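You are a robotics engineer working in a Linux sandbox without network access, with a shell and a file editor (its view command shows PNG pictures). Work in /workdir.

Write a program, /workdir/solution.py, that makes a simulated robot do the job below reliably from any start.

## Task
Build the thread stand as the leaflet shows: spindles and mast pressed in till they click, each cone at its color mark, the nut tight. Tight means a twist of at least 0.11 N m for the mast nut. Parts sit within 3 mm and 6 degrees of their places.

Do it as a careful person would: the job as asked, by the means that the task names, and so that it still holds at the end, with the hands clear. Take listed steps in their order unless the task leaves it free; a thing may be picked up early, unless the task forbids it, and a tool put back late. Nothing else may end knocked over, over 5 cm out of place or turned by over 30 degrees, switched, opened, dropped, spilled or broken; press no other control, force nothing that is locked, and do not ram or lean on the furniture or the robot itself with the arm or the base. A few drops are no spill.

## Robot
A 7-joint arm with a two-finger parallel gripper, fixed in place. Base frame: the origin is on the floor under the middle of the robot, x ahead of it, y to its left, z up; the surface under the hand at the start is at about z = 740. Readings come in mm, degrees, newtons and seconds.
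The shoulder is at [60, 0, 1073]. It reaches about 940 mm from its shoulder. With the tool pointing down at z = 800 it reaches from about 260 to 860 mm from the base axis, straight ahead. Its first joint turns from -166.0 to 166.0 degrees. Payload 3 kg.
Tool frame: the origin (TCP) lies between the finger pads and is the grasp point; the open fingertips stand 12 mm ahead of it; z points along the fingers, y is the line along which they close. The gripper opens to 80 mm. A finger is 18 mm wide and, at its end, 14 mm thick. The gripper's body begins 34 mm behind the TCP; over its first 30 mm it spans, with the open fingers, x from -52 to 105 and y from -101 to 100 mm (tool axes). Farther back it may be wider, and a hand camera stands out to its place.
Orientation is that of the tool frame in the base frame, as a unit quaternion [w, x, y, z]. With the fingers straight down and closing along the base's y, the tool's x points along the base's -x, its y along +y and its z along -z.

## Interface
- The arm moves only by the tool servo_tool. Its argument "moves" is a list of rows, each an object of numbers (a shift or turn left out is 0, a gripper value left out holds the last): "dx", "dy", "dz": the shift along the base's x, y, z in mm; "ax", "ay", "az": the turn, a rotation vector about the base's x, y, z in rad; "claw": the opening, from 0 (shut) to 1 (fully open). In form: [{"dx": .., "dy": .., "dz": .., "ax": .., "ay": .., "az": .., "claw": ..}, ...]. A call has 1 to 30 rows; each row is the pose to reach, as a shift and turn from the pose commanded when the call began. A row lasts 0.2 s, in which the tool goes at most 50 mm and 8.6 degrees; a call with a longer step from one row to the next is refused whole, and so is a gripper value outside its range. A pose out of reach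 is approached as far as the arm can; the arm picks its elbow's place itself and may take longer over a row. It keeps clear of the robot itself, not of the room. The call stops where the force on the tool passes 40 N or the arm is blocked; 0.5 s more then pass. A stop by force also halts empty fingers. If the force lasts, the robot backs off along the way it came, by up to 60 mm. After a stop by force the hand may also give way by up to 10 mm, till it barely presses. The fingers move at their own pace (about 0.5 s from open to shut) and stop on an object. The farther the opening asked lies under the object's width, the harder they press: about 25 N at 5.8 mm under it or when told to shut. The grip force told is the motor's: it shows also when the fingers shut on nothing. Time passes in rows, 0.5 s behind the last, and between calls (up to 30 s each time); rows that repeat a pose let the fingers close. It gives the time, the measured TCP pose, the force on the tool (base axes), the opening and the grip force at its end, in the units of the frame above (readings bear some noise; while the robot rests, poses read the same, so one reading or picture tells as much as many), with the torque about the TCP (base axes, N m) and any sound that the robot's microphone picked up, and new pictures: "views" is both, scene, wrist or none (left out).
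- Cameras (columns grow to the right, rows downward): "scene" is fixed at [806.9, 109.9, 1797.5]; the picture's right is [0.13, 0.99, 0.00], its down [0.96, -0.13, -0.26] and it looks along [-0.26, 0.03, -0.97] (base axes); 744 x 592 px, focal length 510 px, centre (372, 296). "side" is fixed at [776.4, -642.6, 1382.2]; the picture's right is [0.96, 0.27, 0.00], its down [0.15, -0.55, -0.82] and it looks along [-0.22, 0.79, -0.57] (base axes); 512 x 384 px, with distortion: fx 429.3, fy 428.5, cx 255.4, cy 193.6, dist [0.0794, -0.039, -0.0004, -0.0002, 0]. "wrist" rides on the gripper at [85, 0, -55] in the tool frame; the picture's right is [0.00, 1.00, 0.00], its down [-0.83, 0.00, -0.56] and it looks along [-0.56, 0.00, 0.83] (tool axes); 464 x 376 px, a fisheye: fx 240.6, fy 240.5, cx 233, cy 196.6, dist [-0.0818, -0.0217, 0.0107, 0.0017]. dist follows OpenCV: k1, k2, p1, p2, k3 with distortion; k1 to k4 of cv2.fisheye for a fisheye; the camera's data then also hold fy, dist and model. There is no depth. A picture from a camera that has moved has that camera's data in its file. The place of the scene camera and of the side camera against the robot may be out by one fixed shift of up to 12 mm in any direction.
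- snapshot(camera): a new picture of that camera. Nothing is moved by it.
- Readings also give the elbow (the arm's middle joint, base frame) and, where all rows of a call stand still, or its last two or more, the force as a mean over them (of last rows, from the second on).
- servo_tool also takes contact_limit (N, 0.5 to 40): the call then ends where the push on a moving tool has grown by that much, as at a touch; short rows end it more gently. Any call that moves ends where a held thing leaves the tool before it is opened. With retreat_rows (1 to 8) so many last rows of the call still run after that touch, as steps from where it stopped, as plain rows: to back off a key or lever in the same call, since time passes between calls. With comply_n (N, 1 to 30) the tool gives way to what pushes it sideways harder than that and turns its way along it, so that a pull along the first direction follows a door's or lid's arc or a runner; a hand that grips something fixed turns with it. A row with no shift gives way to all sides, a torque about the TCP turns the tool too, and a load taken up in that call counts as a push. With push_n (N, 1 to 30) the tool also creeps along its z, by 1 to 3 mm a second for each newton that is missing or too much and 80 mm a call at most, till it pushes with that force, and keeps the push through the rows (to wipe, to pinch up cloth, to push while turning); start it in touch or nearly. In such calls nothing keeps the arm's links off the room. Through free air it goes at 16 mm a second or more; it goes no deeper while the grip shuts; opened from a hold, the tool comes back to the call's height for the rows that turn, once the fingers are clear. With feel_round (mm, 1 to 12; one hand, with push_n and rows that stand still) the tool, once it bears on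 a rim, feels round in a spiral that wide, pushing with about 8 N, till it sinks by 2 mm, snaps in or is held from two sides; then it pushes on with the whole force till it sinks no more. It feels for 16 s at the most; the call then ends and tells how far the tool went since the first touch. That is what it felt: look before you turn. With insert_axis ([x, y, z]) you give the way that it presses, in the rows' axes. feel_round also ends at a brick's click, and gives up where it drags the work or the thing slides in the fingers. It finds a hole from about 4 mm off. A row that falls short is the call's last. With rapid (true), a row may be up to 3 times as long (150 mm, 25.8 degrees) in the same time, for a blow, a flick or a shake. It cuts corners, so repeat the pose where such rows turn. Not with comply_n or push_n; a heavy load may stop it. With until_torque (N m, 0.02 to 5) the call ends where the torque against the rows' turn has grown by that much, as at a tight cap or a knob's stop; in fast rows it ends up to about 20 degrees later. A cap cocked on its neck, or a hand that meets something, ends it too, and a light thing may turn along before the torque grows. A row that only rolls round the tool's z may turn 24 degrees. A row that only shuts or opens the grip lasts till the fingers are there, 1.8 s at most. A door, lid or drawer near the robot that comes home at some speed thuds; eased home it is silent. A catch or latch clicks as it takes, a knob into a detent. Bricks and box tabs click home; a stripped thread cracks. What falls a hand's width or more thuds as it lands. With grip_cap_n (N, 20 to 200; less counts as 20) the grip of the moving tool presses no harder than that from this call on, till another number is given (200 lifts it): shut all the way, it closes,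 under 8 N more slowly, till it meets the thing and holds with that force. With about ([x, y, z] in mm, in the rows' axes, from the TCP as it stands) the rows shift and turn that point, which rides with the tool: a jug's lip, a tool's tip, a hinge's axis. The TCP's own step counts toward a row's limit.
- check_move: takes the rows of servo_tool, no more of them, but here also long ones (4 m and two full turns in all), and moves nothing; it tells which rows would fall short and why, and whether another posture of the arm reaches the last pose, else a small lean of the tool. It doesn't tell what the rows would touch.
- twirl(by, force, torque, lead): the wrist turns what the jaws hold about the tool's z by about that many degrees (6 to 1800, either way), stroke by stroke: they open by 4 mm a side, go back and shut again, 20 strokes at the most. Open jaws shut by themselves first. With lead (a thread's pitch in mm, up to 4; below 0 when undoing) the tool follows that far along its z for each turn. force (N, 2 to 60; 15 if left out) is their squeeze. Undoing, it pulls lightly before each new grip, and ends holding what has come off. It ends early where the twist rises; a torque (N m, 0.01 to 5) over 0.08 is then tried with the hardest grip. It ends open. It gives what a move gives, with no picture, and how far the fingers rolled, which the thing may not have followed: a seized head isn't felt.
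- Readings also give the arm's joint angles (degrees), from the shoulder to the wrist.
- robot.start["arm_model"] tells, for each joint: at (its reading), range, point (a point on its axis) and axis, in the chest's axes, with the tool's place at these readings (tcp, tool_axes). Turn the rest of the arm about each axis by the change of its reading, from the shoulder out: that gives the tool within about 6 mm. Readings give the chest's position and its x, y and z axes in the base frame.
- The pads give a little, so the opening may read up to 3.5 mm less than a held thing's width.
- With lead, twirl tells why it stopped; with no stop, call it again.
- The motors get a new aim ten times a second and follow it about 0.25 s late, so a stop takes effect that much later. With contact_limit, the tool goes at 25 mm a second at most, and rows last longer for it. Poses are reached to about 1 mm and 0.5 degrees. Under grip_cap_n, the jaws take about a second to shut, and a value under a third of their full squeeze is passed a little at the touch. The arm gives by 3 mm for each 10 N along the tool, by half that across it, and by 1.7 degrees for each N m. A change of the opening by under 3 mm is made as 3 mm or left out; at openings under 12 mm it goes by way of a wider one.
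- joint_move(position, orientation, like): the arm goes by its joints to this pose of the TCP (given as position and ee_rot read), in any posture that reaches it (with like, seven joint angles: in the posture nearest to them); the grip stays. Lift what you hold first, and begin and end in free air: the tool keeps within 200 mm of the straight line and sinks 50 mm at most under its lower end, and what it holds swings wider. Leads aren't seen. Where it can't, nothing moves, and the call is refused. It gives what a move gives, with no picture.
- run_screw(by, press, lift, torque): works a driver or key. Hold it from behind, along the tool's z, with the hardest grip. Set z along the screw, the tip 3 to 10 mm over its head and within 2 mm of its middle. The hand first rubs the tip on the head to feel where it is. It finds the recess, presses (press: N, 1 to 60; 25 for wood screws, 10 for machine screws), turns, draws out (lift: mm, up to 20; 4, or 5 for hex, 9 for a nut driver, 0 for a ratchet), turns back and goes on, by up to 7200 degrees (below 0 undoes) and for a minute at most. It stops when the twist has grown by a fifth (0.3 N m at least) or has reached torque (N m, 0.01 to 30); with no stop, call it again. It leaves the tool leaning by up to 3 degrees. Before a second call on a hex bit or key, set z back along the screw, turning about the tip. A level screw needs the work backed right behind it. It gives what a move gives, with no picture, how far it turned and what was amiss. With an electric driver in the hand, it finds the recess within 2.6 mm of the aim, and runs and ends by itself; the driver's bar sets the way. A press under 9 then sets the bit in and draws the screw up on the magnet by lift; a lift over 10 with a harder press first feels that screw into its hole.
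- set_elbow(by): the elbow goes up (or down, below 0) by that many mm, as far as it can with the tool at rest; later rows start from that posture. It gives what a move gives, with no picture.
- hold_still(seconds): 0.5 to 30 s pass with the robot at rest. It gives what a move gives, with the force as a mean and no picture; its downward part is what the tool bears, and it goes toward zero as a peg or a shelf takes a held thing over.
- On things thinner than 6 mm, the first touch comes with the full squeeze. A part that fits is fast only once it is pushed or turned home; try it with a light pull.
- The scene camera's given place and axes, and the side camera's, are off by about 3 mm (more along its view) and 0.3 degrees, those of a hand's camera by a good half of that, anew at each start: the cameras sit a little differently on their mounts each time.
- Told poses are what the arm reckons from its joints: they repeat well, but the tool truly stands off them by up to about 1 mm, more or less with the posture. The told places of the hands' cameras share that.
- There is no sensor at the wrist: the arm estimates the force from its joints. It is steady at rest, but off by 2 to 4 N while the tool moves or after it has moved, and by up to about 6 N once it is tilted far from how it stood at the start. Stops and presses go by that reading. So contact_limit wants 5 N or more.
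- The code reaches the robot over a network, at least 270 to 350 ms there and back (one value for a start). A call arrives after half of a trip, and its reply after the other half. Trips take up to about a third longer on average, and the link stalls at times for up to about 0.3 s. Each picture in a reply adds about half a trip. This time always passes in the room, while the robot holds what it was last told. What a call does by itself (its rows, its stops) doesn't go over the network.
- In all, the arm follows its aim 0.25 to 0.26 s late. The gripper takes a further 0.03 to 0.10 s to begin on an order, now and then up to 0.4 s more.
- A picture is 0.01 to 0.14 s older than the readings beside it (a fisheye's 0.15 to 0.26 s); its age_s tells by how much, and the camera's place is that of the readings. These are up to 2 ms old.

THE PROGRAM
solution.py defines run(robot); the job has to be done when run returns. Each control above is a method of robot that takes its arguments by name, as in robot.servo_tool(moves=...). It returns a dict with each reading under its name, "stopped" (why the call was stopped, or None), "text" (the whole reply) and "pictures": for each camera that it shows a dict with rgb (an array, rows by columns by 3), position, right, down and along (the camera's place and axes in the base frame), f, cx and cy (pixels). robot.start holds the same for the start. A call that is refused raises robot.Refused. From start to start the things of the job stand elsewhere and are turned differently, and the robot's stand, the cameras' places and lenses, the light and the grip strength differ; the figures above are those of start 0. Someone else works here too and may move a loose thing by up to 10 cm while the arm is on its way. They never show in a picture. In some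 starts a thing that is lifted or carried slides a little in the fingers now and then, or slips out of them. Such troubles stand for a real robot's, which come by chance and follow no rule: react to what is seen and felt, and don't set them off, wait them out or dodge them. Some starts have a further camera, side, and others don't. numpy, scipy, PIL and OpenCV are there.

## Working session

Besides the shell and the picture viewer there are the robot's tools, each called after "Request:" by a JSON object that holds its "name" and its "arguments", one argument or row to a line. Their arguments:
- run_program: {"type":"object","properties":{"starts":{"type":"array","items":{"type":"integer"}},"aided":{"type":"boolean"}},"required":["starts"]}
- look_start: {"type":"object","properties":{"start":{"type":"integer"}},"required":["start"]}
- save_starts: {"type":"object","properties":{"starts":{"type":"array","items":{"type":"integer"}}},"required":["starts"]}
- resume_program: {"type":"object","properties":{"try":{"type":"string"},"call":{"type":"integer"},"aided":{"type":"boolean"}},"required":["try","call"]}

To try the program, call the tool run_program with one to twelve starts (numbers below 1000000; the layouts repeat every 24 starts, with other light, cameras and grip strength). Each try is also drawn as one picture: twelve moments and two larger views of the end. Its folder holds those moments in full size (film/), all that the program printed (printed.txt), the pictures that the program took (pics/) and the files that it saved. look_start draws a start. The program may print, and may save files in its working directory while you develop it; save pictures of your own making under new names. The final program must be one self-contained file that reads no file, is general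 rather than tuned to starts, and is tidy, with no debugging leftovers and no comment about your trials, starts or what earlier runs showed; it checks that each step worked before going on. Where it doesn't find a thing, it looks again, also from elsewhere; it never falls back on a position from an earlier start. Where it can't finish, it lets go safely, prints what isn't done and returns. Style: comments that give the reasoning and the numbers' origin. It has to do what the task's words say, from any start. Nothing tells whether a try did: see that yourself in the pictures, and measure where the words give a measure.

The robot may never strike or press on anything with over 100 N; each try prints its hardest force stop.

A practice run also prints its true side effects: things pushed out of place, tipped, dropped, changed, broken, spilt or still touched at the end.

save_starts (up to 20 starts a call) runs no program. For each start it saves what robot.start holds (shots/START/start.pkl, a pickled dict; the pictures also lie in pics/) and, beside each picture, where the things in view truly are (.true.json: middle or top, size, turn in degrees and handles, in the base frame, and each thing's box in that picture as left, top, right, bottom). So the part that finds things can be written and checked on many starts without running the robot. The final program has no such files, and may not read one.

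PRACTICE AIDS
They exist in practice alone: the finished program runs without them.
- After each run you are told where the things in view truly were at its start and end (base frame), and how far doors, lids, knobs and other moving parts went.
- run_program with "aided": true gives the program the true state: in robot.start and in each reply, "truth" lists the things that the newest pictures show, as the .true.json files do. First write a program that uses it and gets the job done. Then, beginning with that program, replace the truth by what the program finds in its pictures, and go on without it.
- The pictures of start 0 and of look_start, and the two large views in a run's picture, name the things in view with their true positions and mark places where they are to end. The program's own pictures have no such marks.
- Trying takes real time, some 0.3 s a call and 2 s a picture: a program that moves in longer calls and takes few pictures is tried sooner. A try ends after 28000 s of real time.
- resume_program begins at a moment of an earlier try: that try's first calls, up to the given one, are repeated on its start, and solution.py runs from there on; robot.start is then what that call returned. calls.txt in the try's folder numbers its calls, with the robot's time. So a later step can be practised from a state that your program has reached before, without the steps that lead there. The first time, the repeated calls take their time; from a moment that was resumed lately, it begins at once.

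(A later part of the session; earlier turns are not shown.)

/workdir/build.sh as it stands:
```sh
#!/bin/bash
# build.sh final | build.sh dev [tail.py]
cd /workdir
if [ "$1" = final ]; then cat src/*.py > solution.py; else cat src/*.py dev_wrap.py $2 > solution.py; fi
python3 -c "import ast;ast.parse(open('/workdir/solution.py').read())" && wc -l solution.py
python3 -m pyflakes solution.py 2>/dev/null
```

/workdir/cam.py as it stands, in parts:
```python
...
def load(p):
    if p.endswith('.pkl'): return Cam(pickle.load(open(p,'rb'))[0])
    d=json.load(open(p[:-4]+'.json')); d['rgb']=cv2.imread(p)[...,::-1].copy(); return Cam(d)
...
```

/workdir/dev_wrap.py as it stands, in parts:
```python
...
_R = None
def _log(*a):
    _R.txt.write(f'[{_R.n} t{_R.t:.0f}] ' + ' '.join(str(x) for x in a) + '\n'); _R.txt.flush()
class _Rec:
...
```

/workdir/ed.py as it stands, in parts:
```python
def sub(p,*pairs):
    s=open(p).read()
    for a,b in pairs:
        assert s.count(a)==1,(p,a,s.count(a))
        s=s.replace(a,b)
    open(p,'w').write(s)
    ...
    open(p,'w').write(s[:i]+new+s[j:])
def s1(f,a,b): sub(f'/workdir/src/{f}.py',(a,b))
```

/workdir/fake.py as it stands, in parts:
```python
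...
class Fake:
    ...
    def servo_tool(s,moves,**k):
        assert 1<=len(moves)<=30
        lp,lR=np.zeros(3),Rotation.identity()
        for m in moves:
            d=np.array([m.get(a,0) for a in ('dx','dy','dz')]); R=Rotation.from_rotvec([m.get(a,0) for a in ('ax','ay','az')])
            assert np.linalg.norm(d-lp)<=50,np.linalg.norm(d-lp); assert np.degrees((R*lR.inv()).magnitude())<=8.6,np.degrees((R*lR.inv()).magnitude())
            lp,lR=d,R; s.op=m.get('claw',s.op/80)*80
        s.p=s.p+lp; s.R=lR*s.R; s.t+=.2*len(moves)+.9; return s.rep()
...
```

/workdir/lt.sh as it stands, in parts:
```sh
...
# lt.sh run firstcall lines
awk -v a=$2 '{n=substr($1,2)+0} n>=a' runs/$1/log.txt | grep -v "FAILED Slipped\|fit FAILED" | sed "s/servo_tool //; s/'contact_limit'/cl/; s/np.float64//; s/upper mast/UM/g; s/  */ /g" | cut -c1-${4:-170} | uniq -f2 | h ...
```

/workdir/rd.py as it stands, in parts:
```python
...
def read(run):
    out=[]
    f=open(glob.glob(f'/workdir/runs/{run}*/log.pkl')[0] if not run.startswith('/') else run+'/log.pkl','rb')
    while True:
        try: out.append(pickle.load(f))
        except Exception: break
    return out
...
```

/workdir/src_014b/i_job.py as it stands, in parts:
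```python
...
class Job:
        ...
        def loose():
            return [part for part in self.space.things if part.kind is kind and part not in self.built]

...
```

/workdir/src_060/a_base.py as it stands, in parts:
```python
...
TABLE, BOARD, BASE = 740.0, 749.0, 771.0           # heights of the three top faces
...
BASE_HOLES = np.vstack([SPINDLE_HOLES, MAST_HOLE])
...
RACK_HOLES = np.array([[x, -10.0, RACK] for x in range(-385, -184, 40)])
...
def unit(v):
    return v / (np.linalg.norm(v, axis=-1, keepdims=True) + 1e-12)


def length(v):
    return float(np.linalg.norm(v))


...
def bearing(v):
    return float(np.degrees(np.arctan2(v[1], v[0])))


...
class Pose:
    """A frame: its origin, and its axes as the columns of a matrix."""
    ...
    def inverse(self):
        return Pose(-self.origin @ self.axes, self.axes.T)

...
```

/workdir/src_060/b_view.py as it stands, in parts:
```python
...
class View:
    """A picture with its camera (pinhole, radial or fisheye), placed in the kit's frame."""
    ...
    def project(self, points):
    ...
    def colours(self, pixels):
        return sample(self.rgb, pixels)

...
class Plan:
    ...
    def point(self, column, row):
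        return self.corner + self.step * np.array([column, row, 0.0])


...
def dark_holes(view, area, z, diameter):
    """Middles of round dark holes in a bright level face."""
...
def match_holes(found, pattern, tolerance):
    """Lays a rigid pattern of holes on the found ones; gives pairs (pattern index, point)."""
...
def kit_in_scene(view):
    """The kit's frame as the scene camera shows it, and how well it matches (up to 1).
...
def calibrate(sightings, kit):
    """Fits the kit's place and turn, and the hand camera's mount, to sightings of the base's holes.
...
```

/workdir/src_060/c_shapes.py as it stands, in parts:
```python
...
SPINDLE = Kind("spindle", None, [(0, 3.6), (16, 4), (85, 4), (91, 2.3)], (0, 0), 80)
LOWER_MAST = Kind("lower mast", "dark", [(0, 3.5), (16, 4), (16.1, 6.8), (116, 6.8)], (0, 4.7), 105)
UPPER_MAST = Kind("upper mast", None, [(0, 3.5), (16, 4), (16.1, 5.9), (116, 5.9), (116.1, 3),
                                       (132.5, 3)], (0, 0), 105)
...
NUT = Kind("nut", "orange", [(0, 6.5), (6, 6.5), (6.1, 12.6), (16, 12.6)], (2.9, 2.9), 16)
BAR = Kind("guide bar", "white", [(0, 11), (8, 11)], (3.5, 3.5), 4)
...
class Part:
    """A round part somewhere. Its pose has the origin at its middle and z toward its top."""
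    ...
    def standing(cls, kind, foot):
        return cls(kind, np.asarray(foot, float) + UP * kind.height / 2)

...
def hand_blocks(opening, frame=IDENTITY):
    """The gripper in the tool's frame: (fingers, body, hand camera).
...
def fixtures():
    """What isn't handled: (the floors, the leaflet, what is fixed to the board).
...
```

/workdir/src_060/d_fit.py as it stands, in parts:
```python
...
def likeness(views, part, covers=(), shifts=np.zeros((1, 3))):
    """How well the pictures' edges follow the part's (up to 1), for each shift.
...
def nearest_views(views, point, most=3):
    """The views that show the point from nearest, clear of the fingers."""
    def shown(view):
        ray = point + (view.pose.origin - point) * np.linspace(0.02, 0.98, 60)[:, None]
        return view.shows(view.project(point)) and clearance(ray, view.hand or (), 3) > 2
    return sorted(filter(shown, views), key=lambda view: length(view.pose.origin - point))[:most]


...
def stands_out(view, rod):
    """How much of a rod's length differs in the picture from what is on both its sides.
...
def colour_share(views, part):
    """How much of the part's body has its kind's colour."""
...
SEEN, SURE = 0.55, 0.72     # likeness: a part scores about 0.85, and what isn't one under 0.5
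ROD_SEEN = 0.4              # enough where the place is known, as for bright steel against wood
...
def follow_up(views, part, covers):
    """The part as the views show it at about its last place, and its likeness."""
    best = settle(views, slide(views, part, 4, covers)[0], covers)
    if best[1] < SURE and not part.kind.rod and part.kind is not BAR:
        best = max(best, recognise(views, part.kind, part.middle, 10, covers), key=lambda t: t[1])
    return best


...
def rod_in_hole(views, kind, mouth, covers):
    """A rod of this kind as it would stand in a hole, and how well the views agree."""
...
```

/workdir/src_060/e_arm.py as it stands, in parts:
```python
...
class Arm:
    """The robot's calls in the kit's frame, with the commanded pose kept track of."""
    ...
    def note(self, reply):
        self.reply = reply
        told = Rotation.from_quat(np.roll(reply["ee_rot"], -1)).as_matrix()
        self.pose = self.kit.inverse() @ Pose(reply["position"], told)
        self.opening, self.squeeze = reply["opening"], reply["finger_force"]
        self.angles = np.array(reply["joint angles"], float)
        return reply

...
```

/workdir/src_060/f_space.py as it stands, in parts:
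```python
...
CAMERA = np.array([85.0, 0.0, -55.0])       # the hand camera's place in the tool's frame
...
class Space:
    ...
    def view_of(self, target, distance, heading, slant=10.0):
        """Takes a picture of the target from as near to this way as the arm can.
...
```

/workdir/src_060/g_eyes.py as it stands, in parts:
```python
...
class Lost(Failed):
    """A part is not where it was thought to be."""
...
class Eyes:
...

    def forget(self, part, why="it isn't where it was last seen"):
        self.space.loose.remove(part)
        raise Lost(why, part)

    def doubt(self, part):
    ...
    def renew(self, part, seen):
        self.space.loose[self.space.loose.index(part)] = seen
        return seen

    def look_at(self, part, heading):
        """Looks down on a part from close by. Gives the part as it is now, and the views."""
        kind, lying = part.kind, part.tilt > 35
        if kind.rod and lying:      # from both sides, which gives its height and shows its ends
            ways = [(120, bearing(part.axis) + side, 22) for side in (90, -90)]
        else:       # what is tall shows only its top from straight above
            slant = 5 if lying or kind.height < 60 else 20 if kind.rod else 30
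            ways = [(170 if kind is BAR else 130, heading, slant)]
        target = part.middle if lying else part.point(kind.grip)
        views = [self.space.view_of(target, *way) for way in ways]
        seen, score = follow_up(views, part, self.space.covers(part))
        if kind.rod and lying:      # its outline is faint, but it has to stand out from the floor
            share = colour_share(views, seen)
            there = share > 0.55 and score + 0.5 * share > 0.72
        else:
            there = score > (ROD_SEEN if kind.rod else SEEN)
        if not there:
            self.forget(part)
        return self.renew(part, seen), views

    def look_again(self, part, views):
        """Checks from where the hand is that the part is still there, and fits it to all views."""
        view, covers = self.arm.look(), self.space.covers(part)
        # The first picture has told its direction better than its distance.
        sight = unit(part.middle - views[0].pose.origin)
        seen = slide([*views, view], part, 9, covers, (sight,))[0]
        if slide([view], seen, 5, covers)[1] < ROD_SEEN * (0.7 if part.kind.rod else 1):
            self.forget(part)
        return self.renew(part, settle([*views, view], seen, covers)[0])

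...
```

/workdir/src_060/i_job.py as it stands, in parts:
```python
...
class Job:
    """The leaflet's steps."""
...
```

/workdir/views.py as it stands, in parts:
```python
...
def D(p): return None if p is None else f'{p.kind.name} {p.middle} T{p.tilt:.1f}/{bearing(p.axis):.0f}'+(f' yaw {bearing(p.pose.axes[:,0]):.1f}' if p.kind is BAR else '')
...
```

View /workdir/v/a.png

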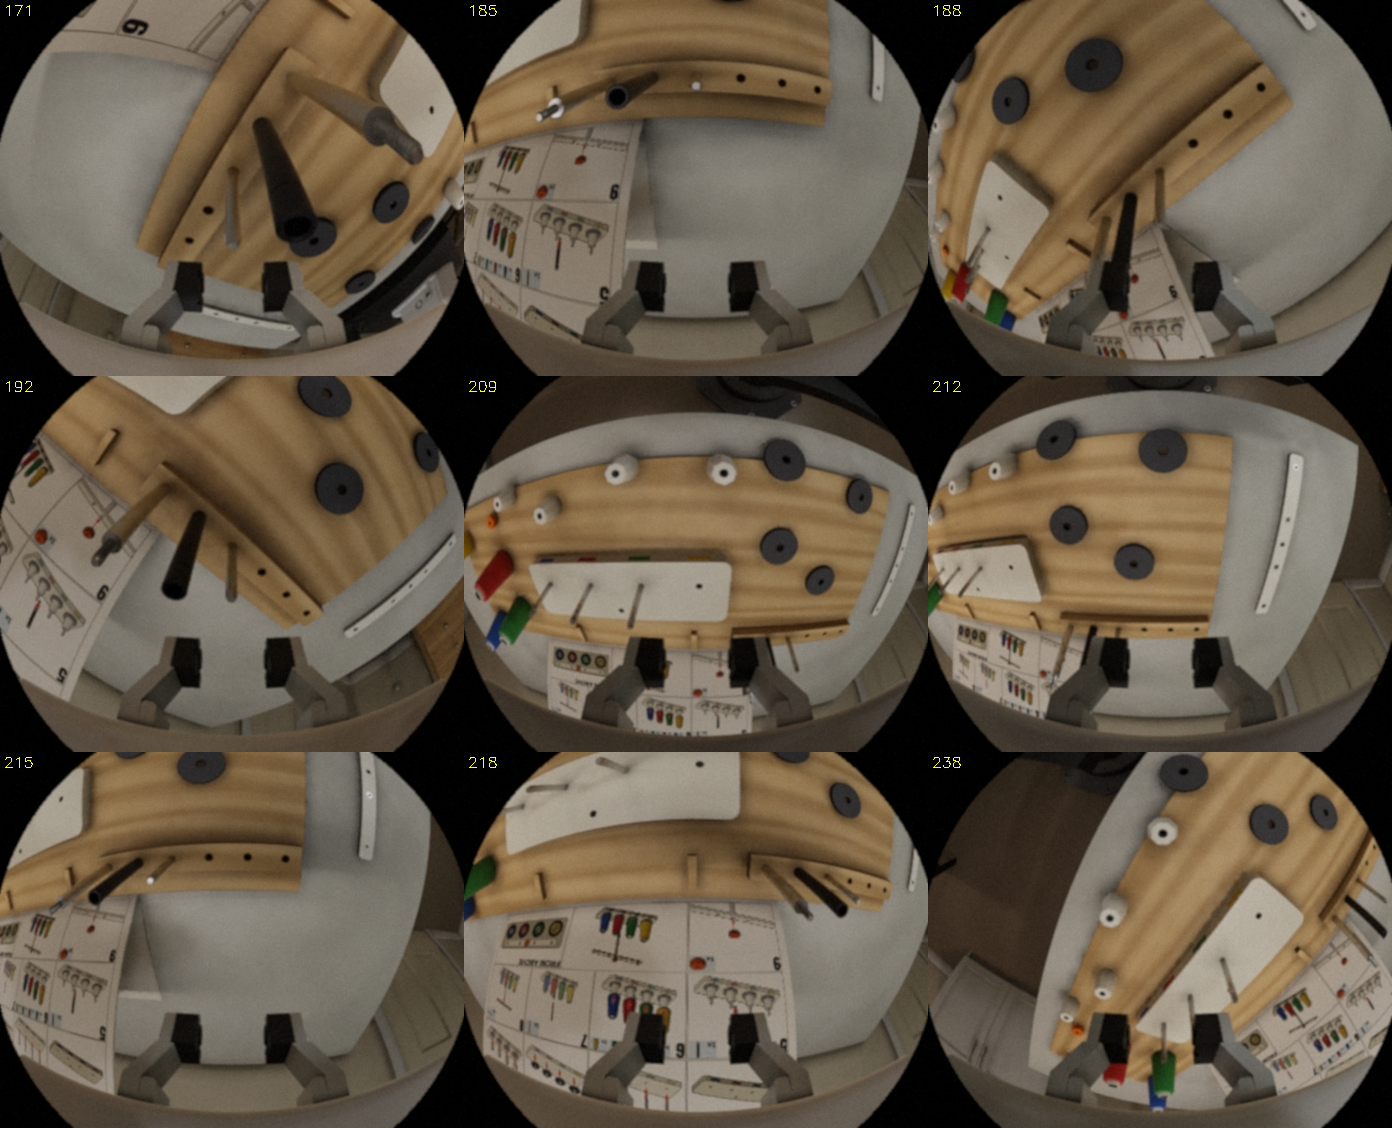

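```bash
cd /workdir; cat runs/060_start204/pics/185_wrist.json | head -c 900; echo; cat > pics.py <<'E'
"""replay of a final-build run's pictures"""
from views import *
import json,glob
def pic(run,n,cam='wrist'):
    f=f'runs/{run}/pics/{n:03d}_{cam}'; p=json.load(open(f+'.json')); p['rgb']=cv2.imread(f+'.png')[...,::-1].copy(); return p
def nums(run): return sorted(int(f.split('/')[-1].split('_')[0]) for f in glob.glob(f'runs/{run}/pics/*_wrist.png'))
def calib(run):
    kit,q=kit_in_scene(View(pic(run,0,'scene'))); mount=np.zeros(6); S=[]
    for n in nums(run)[1:7]:
        view=View(pic(run,n),kit,mount,np.ones(3))
        pairs=match_holes(dark_holes(view,(-190,190,-190,-30),BASE,8.5),BASE_HOLES,5.0)
        if len(pairs)>=4:
            S.append((view.picture,[i for i,_ in pairs],view.project(np.array([p for _,p in pairs])))); kit,mount,e=calibrate(S,kit)
    view=View(pic(run,nums(run)[7]),kit,mount,np.ones(3))
    top=np.array([[x,y,BASE] for x in range(-130,131,20) for y in (-145,-105)],float)
    return kit,mount,np.median(view.colours(view.project(top)),axis=0)
def view_at(run,n,C,opening=28):
    p=pic(run,n); v=View(p,*C); v.n=n
    R=np.column_stack([p['right'],p['down'],p['along']]); Rt=np.column_stack([[0,1,0],unit(np.array([-.83,0,-.56])),unit(np.array([-.56,0,.83]))])
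    A=R@Rt.T; t=C[0].inverse()@Pose(np.array(p['position'])-A@CAMERA,A)
    f,b,_=hand_blocks(opening,t); v.hand,v.tool=f+b[:3],t; return v
E
cat > /tmp/p.py <<'E'
from pics import *
run='060_start204'; C=calib(run); print(C[0].origin,C[1])
fl,leaf,fx=fixtures()
known=fl[2:]+[leaf]+fx+[Part.standing(LOWER_MAST,[-225,-10,751]),Part.standing(UPPER_MAST,[-185,-10,751])]
for ns in ((185,188,192),(195,199,202,205,209,212,215,218,221),(167,),(171,),(31,34)):
    V=[view_at(run,n,C) for n in ns]
    for m in RACK_HOLES[:4]:
        r,s=rod_in_hole(V,SPINDLE,m,known); near=nearest_views(V,r.point(64)); print(D(r),round(s,2),[(v.n,round(likeness([v],r,known)[0],2),round(stands_out(v,r),2)) for v in near])
E
OMP_NUM_THREADS=1 timeout 550 python3 - < /tmp/p.py | sed 's/np.float64//g'; sed -n '/^def nearest_views/,/^def upright/p' src/d_fit.py
```

```text
{"position": [63.8, 592.0, 984.5], "right": [-1.0, -0.0034, 0.002], "down": [-0.0017, 0.8299, 0.558], "along": [-0.0036, 0.558, -0.8299], "f": 240.6, "cx": 233.0, "cy": 196.6, "fy": 240.5, "dist": [-0.0818, -0.0217, 0.0107, 0.0017], "model": "fisheye", "age_s": 0.194}
[329.9 621.7   0. ] [-0.6  1.1  2.2 -0.1  0.1 -0.1]
spindle [-385.   -10.6  794.5] T0.3/-99 -0.02 [(188, (0.02), 0.56), (185, (-0.02), 0.29), (192, (-0.07), 0.17)]
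spindle [-345.2   -9.6  794.5] T0.4/137 0.08 [(188, (-0.11), 0.33), (185, (0.26), 0.44)]
spindle [-304.9   -9.6  794.5] T0.4/66 0.07 [(188, (-0.05), 0.42), (185, (0.18), 0.53), (192, (0.07), 0.42)]
spindle [-265.1  -10.3  794.6] T0.4/68 0.6 [(185, (0.35), 0.7), (192, (0.82), 0.96), (188, (0.63), 0.96)]
spindle [-386.2   -9.8  794.5] T0.2/166 0.02 [(195, (-0.05), 0.25), (215, (0.09), 0.42), (218, (0.0), 0.17)]
spindle [-345.4  -10.3  794.5] T0.4/-147 0.08 [(195, (0.08), 0.57), (215, (0.1), 0.52), (218, (0.06), 0.36)]
spindle [-304.9  -10.7  794.5] T0.7/-91 0.13 [(195, (0.08), 0.69), (215, (0.06), 0.54), (218, (0.24), 0.62)]
spindle [-265.1  -10.2  794.6] T0.5/106 0.59 [(195, (0.3), 0.62), (215, (0.69), 0.96), (218, (0.77), 0.95)]
spindle [-380.   -10.5  794.4] T1.0/-40 0.07 [(167, (0.07), 0.31)]
spindle [-342.9  -10.2  794.5] T0.3/8 0.1 [(167, (0.1), 0.49)]
spindle [-304.4   -9.2  794.5] T0.8/83 0.23 [(167, (0.23), 0.7)]
spindle [-265.7  -10.   794.5] T0.4/-33 0.68 [(167, (0.68), 0.9)]
spindle [-385.   -10.   794.5] T0.0/0 0.0 []
spindle [-345.   -10.   794.5] T0.0/0 0.0 []
spindle [-305.   -10.   794.5] T0.0/0 0.0 []
spindle [-265.4  -10.2  794.5] T0.1/177 0.79 [(171, (0.79), 0.94)]
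spindle [-384.7  -10.1  794.5] T0.3/92 0.79 [(31, (0.84), 0.96), (34, (0.74), 0.88)]
spindle [-344.8  -10.1  794.5] T0.2/99 0.76 [(31, (0.81), 0.95), (34, (0.71), 0.89)]
spindle [-305.   -10.3  794.6] T0.3/55 0.78 [(31, (0.85), 0.95), (34, (0.72), 0.92)]
spindle [-264.8  -10.1  794.5] T0.2/160 0.71 [(34, (0.75), 0.95), (31, (0.67), 0.95)]
def nearest_views(views, point, most=3):
    """The views that show the point from nearest, clear of the fingers."""
    def shown(view):
        ray = point + (view.pose.origin - point) * np.linspace(0.02, 0.98, 60)[:, None]
        return view.shows(view.project(point)) and clearance(ray, view.hand or (), 3) > 2
    return sorted(filter(shown, views), key=lambda view: length(view.pose.origin - point))[:most]


def upright_poses(kind, place):
```

```bash
cd /workdir; cat > /tmp/p.py <<'E'
from pics import *
run='060_start204'; C=calib(run)
fl,leaf,fx=fixtures()
known=[leaf]+fx+[Part.standing(LOWER_MAST,[-225,-10,751]),Part.standing(UPPER_MAST,[-185,-10,751])]
r=Part.standing(SPINDLE,[-265,-10,749]); ims=[]
for n in nums(run):
    v=view_at(run,n,C)
    if n>171 and length(v.pose.origin-r.point(80))<140:
        s=follow_up([v],r,known); print(n,v.pose.origin,D(s[0]),round(s[1],2),round(colour_share([v],s[0]),2)); ims.append(pic(run,n)['rgb'][...,::-1])
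cv2.imwrite('v/a.png',cv2.resize(ims[0],None,fx=2,fy=2))
E
OMP_NUM_THREADS=1 timeout 550 python3 - < /tmp/p.py; cat runs/0[2-5]*/log.txt | grep "look_at \(spindle\|upper mast\|lower mast\).* T[0-9]\.[0-9]/" | sed 's/.*look_at \([a-z]*\) .* L \([0-9.]*\).*/\1 \2/' | python3 -c "
import sys,numpy as np,collections
d=collections.defaultdict(list)
for l in sys.stdin: a,b=l.split(); d[a].append(float(b))
for k,v in d.items(): print(k,len(v),np.percentile(v,[0,1,5,20,50]))"; cat runs/0[2-5]*/log.txt | grep "look_a.* FAILED.*\(spindle\|mast\).* T[0-9]\.[0-9]/" | cut -c1-150 | tail -20
```

```text
195 [-265.2  -53.2  949.9] spindle [-265.    -9.7  794.5] T0.1/103 0.31 0.62
225 [-265.6  -53.   949.3] spindle [-265.2   -9.5  794.5] T0.1/-69 0.38 0.62
267 [-264.8  -53.1  949.7] spindle [-264.8   -9.9  794.5] T0.3/133 0.38 0.72
296 [-265.3  -53.2  949.5] spindle [-265.    -9.4  794.5] T0.0/-6 0.36 0.65
338 [-265.3  -52.9  950.4] spindle [-265.4  -10.   794.5] T0.2/34 0.35 0.47
342 [-217.7   41.1  881.6] spindle [-265.9  -10.7  794.4] T0.5/-9 0.76 0.91
345 [-214.7  -62.4  927.1] spindle [-265.4  -10.   794.5] T0.4/46 0.64 0.93
spindle 310 [0.41 0.52 0.56 0.61 0.67]
lower 77 [0.83  0.868 0.9   0.92  0.94 ]
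upper 76 [0.49   0.4975 0.53   0.57   0.59  ]
[799 t1388] look_at FAILED Lost it isn't where it was last seen upper mast [  0.  -81.  923.2] T0.0/0
```

View /workdir/v/a.png

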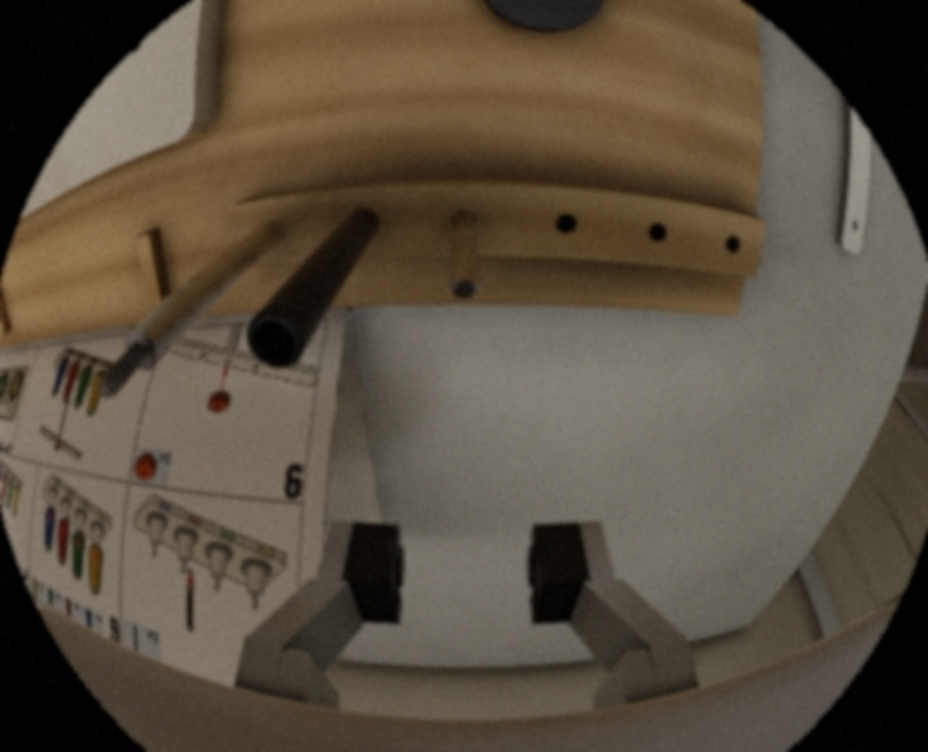

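```bash
cd /workdir; cat > /tmp/p.py <<'E'
from ed import *
s=open('src/g_eyes.py').read(); a=s.index('    def look_at('); b=s.index('    def look_again(')
s1('g_eyes',s[a:b],'''    def look_at(self, part, heading):
        """Looks down on a part from close by. Gives the part as it is now, and the views."""
        space, kind, lying = self.space, part.kind, part.tilt > 35
        target, covers = part.middle if lying else part.point(kind.grip), space.covers(part)
        if kind.rod and lying:      # from both sides, which gives its height and shows its ends
            views = [space.view_of(target, 120, bearing(part.axis) + side, 22)
                     for side in (90, -90)]
            seen, score = follow_up(views, part, covers)
            # Its outline is faint, but it has to stand out from the floor.
            share = colour_share(views, seen)
            if share > 0.55 and score + 0.5 * share > 0.72:
                return self.renew(part, seen), views
        else:       # what is tall shows only its top from straight above
            slant = 5 if lying or kind.height < 60 else 20 if kind.rod else 30
            # From one side a part may merge with what is behind it, as steel does with wood.
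            for way in ((heading, slant), (heading + 50, slant + 15)):
                views = [space.view_of(target, 170 if kind is BAR else 130, *way)]
                seen, score = follow_up(views, part, covers)
                if score > (ROD_SEEN if kind.rod else SEEN):
                    return self.renew(part, seen), views
        raise self.lose(part)

''')
s1('g_eyes','''    def forget(self, part, why="it isn't where it was last seen"):
        self.space.loose.remove(part)
        raise Lost(why, part)
''','''    def lose(self, part, why="it isn't where it was last seen"):
        """Strikes a part off the loose ones. Gives the error that has it looked for."""
        self.space.loose.remove(part)
        return Lost(why, part)
''')
import re
for f in ('g_eyes','h_hands'):
    t=open(f'src/{f}.py').read(); t=re.sub(r'((?:self\.)?(?:eyes|self)\.)forget\(',r'raise \1lose(',t); open(f'src/{f}.py','w').write(t)
E
python3 - < /tmp/p.py; grep -n "lose(\|forget" src/*.py dev_wrap.py tail_inj2.py; cat runs/0[2-5]*/log.txt | grep "look_again \(spindle\|upper mast\|lower mast\).* T[0-9]\.[0-9]/" | sed 's/.*look_again \([a-z]*\) .* L \([0-9.]*\).*/\1 \2/' | python3 -c "
import sys,numpy as np,collections
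d=collections.defaultdict(list)
for l in sys.stdin: a,b=l.split(); d[a].append(float(b))
for k,v in d.items(): print(k,len(v),np.percentile(v,[0,1,5,20,50]))"; cat runs/0[2-5]*/log.txt | grep "look_again FAILED" | cut -c1-150 | tail; cat dev_wrap.py | sed -n 40,110p
```

```text
src/g_eyes.py:208:                raise self.lose(part)
src/g_eyes.py:216:    def lose(self, part, why="it isn't where it was last seen"):
src/g_eyes.py:251:        raise self.lose(part)
src/g_eyes.py:260:            raise self.lose(part)
src/h_hands.py:232:            raise eyes.lose(part, "the hand met something on its way down")
src/h_hands.py:243:            raise eyes.lose(part, f"the fingers closed to {closed_at:.0f} mm")
src/h_hands.py:536:            raise self.eyes.lose(part, "the hand can't get at it")
src/h_hands.py:547:        raise self.eyes.lose(pushed, "it was pushed out of a tight place")
spindle 314 [0.48   0.5126 0.6    0.66   0.71  ]
lower 74 [0.66   0.6673 0.6765 0.69   0.72  ]
upper 72 [0.62   0.6271 0.64   0.66   0.69  ]
[294 t476] look_again FAILED Lost it isn't where it was last seen cone holder [-180.1 -268.7  767.6] T0.0/-38
[223 t383] look_again FAILED Lost it isn't where it was last seen foam pad [-306.9 -165.3  753. ] T0.0/97
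[302 t620] look_again FAILED Lost it isn't where it was last seen spindle [-434.7 -100.8  744. ] T90.0/-89
[715 t1573] look_again FAILED Lost it isn't where it was last seen spindle [-357.    11.3  763.3] T81.5/-3
[423 t638] look_again FAILED Lost it isn't where it was last seen cone holder [ 121.9 -235.9  768. ] T0.0/-77
[719 t1181] look_again FAILED Lost it isn't where it was last seen nut [ 219.7 -244.4  757. ] T0.0/66
    return dict(n=_R.n, kit=(a.kit.origin, a.kit.axes), mount=a.mount, white=a.white, aim=(a.aim.origin, a.aim.axes), things=[_plain(t) for t in sp.loose], width=j.hands.width,
                load=sp.load and _plain(sp.load), nleft=len(j.left or ()), lost=j.lost and _plain(j.lost), squash=sp.load and sp.load.squash)
def _true(arm, p):
    key = {'foam pad': 'foam pad', 'cone holder': 'cone holder', 'spindle': 'spindle', 'guide bar': 'guide bar'}.get(p.kind.name, p.kind.name.replace(' cone', ' thread'))
    c = [(arm.kit.into(np.array(t['centre'], float)) - p.middle, t['tilt']) for t in _R.truth if key in t['name']]
    c = [x for x in c if length(x[0]) < 25]
    return 'true-est %s T%s' % min(c, key=lambda x: length(x[0])) if c else ''
def _tag(name, eyes, part):
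    a = eyes.arm
    _pk.dump(('tag', dict(name=name, n=_R.n, kit=(a.kit.origin, a.kit.axes), mount=a.mount, white=a.white, tool=(a.pose.origin, a.pose.axes), opening=a.opening,
                          part=part and _plain(part), things=[_plain(t) for t in eyes.space.loose + eyes.space.built]), {}), _R.f)
def _wrap(cls, name, after):
    old = getattr(cls, name)
    def new(self, *a, **k):
        pre = self.space.load if hasattr(self, 'space') else None
        try: r = old(self, *a, **k)
        except Failed as e:
            _log(name, 'FAILED', type(e).__name__, e, *[_d(x) for x in a if isinstance(x, Part)]); raise
        after(self, r, pre, *a); return r
    setattr(cls, name, new)
_look = Arm.look
def _look2(self, camera='wrist'):
    v = _look(self, camera); _R.view = v
    if hasattr(_R, 'job') and camera == 'wrist':
        sp = _R.job.space; _tag('look', _R.job.eyes, sp.load and sp.load.moved(self.pose))
    return v
Arm.look = _look2
def _sc(self, p): return round(float(likeness([_R.view], p, self.space.covers(p))[0]), 2)
_wrap(Eyes, 'find_kit', lambda s, r, pre, *a: _log('kit', s.arm.kit.origin, round(bearing(s.arm.kit.axes[:, 0]), 1), s.arm.mount.round(2).tolist(), 'shoulder', s.arm.shoulder))
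_wrap(Eyes, 'read_marks', lambda s, r, pre: _log('marks', r))
_wrap(Eyes, 'find_rods', lambda s, r, pre: _log('rods', [_d(p) for p in s.space.loose]))
_wrap(Eyes, 'new_parts', lambda s, r, pre, v, a, k, c=1, m=(): _log('noted', k.name, [_d(p).replace(k.name, '') + ' ' + _true(s.arm, p) * (c == 1) for p in r]))
_wrap(Eyes, 'look_at', lambda s, r, pre, p, h: _log('look_at', _d(r[0]), 'L', _sc(s, r[0]), 'was', p.middle - r[0].middle, _true(s.arm, r[0])))
_wrap(Eyes, 'look_again', lambda s, r, pre, p, v: _log('look_again', _d(r), 'L', _sc(s, r), 'was', p.middle - r.middle, _true(s.arm, r)))
def _cl(s, r, pre):
    n = s.space.load; h = n.moved(s.arm.pose)
    _log('check_load', n.kind.name, 'L', _sc(s, pre.moved(s.arm.pose)), '->', _sc(s, h), 'shift', n.point(n.kind.grip) - pre.point(n.kind.grip), 'foot', n.point(0) - pre.point(0), 'turn', turn_between(pre.pose.axes, n.pose.axes), _true(s.arm, h))
_wrap(Eyes, 'check_load', _cl)
_dragged = dragged
def dragged(views, slab, covers):
    m = _dragged(views, slab, covers)
    if m is not None: _log('DRAGGED', slab.kind.name, m.out(slab.middle) - slab.middle, round(bearing(m.axes[:, 0]), 1))
    return m
_wrap(Space, 'unwind', lambda s, r, pre: (r or s.arm.wound_up(70)) and _log('UNWIND', r, s.arm.angles))
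_wrap(Eyes, 'at_seat', lambda s, r, pre, t: _log('at_seat', t.kind.name, r and round((r.middle - t.part.middle)[2], 1), 'L', _sc(s, t.part), _true(s.arm, t.part)))
def _hl(p): h, l = heading_and_lean(p.axes); return f'head {h:.0f} lean {length(l):.0f}'
_wrap(Hands, 'take', lambda s, r, pre, p, seat: _log('TOOK', p.kind.name, _hl(s.arm.pose), 'slant', round(slant_of(s.space.load, np.eye(3))), 'op', s.arm.opening, s.arm.squeeze, 'load', s.space.load.point(p.kind.grip)))
_wrap(Hands, 'bring', lambda s, r, pre, t, *a: _log('brought', t.kind.name, r and (_hl(r[0]), 'goal z', round(r[0].origin[2], 1), 'short', r[1], 'off', (s.arm.pose.origin - r[0].origin)[:2])))
_wrap(Hands, 'make_room', lambda s, r, pre, p: _log('MADE ROOM'))
_wrap(Hands, 'set_down', lambda s, r, pre: _log('SET DOWN', _d(s.space.loose[-1]), _hl(s.arm.pose)))
_wrap(Eyes, 'search', lambda s, r, *a: _log('SEARCH', r and _d(s.space.loose[-1])))
_wrap(Job, 'fit', lambda s, r, pre, t, *a: _log('BUILT' if r else 'not built', t.kind.name, '\n'))
def run(robot):
    robot = _Rec(robot); robot.job = job = Job(robot)
    try: job.run()
    except Exception:
        _log(_tb.format_exc()); print(_tb.format_exc()[-700:])
    print('calls', robot.n, 'time', round(robot.t), 'real', round(_tm.time() - robot.t0))
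```

```bash
cd /workdir; cat > tail_inj3.py <<'E'

# ---- practice only: the whole job, with parts let fall while they are lifted
import random as _rnd, sys as _sys
_follow = Arm.follow
_INJ = dict(out=[])
def _follow2(self, path, opening=None, **options):
    sp = _R.job.space
    f = _sys._getframe(3)
    if sp.load is not None and f.f_code.co_name == 'take' and 'lift' in f.f_locals and not options and opening is None \
            and f.f_locals['part'].tilt < 35 and _INJ['rnd'].random() < (0.35 if sp.load.kind.rod or sp.load.kind in (BAR, NUT) else 0.12):
        k = _INJ['rnd'].randint(0, len(path) - 2)
        rows = self.rows(path)
        rows[k]['claw'] = min(1.0, (_R.job.hands.width + 7) / 80)
        self.note(self.robot.servo_tool(moves=rows)); self.aim = path[-1]
        _log('DROP', sp.load.kind.name, 'row', k, 'of', len(path))
        _INJ['out'].append(sp.load.kind.name.split()[-1][:3])
        return 'the held thing left the tool'
    return _follow(self, path, opening, **options)
Arm.follow = _follow2
def run(robot):
    robot = _Rec(robot); robot.job = job = Job(robot)
    import builtins; pr = builtins.print; said = []
    globals()['print'] = lambda *a: (_log(*a), said.append(' '.join(map(str, a))))
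    seed = int(abs(robot.start['position'][0]) * 10 + robot.start['pictures']['scene']['rgb'].sum()) % 100003
    _INJ['rnd'] = _rnd.Random(seed)
    try:
        job.run()
    except Exception:
        _log(_tb.format_exc()); pr(_tb.format_exc()[-300:])
    pr('drops', ' '.join(_INJ['out']), '|', ' '.join(s for s in said if s[0].isupper())[:100], 'time', round(robot.t))
E
./build.sh dev tail_inj3.py; awk 'length>100' src/*.py
```

```text
3065 solution.py
```

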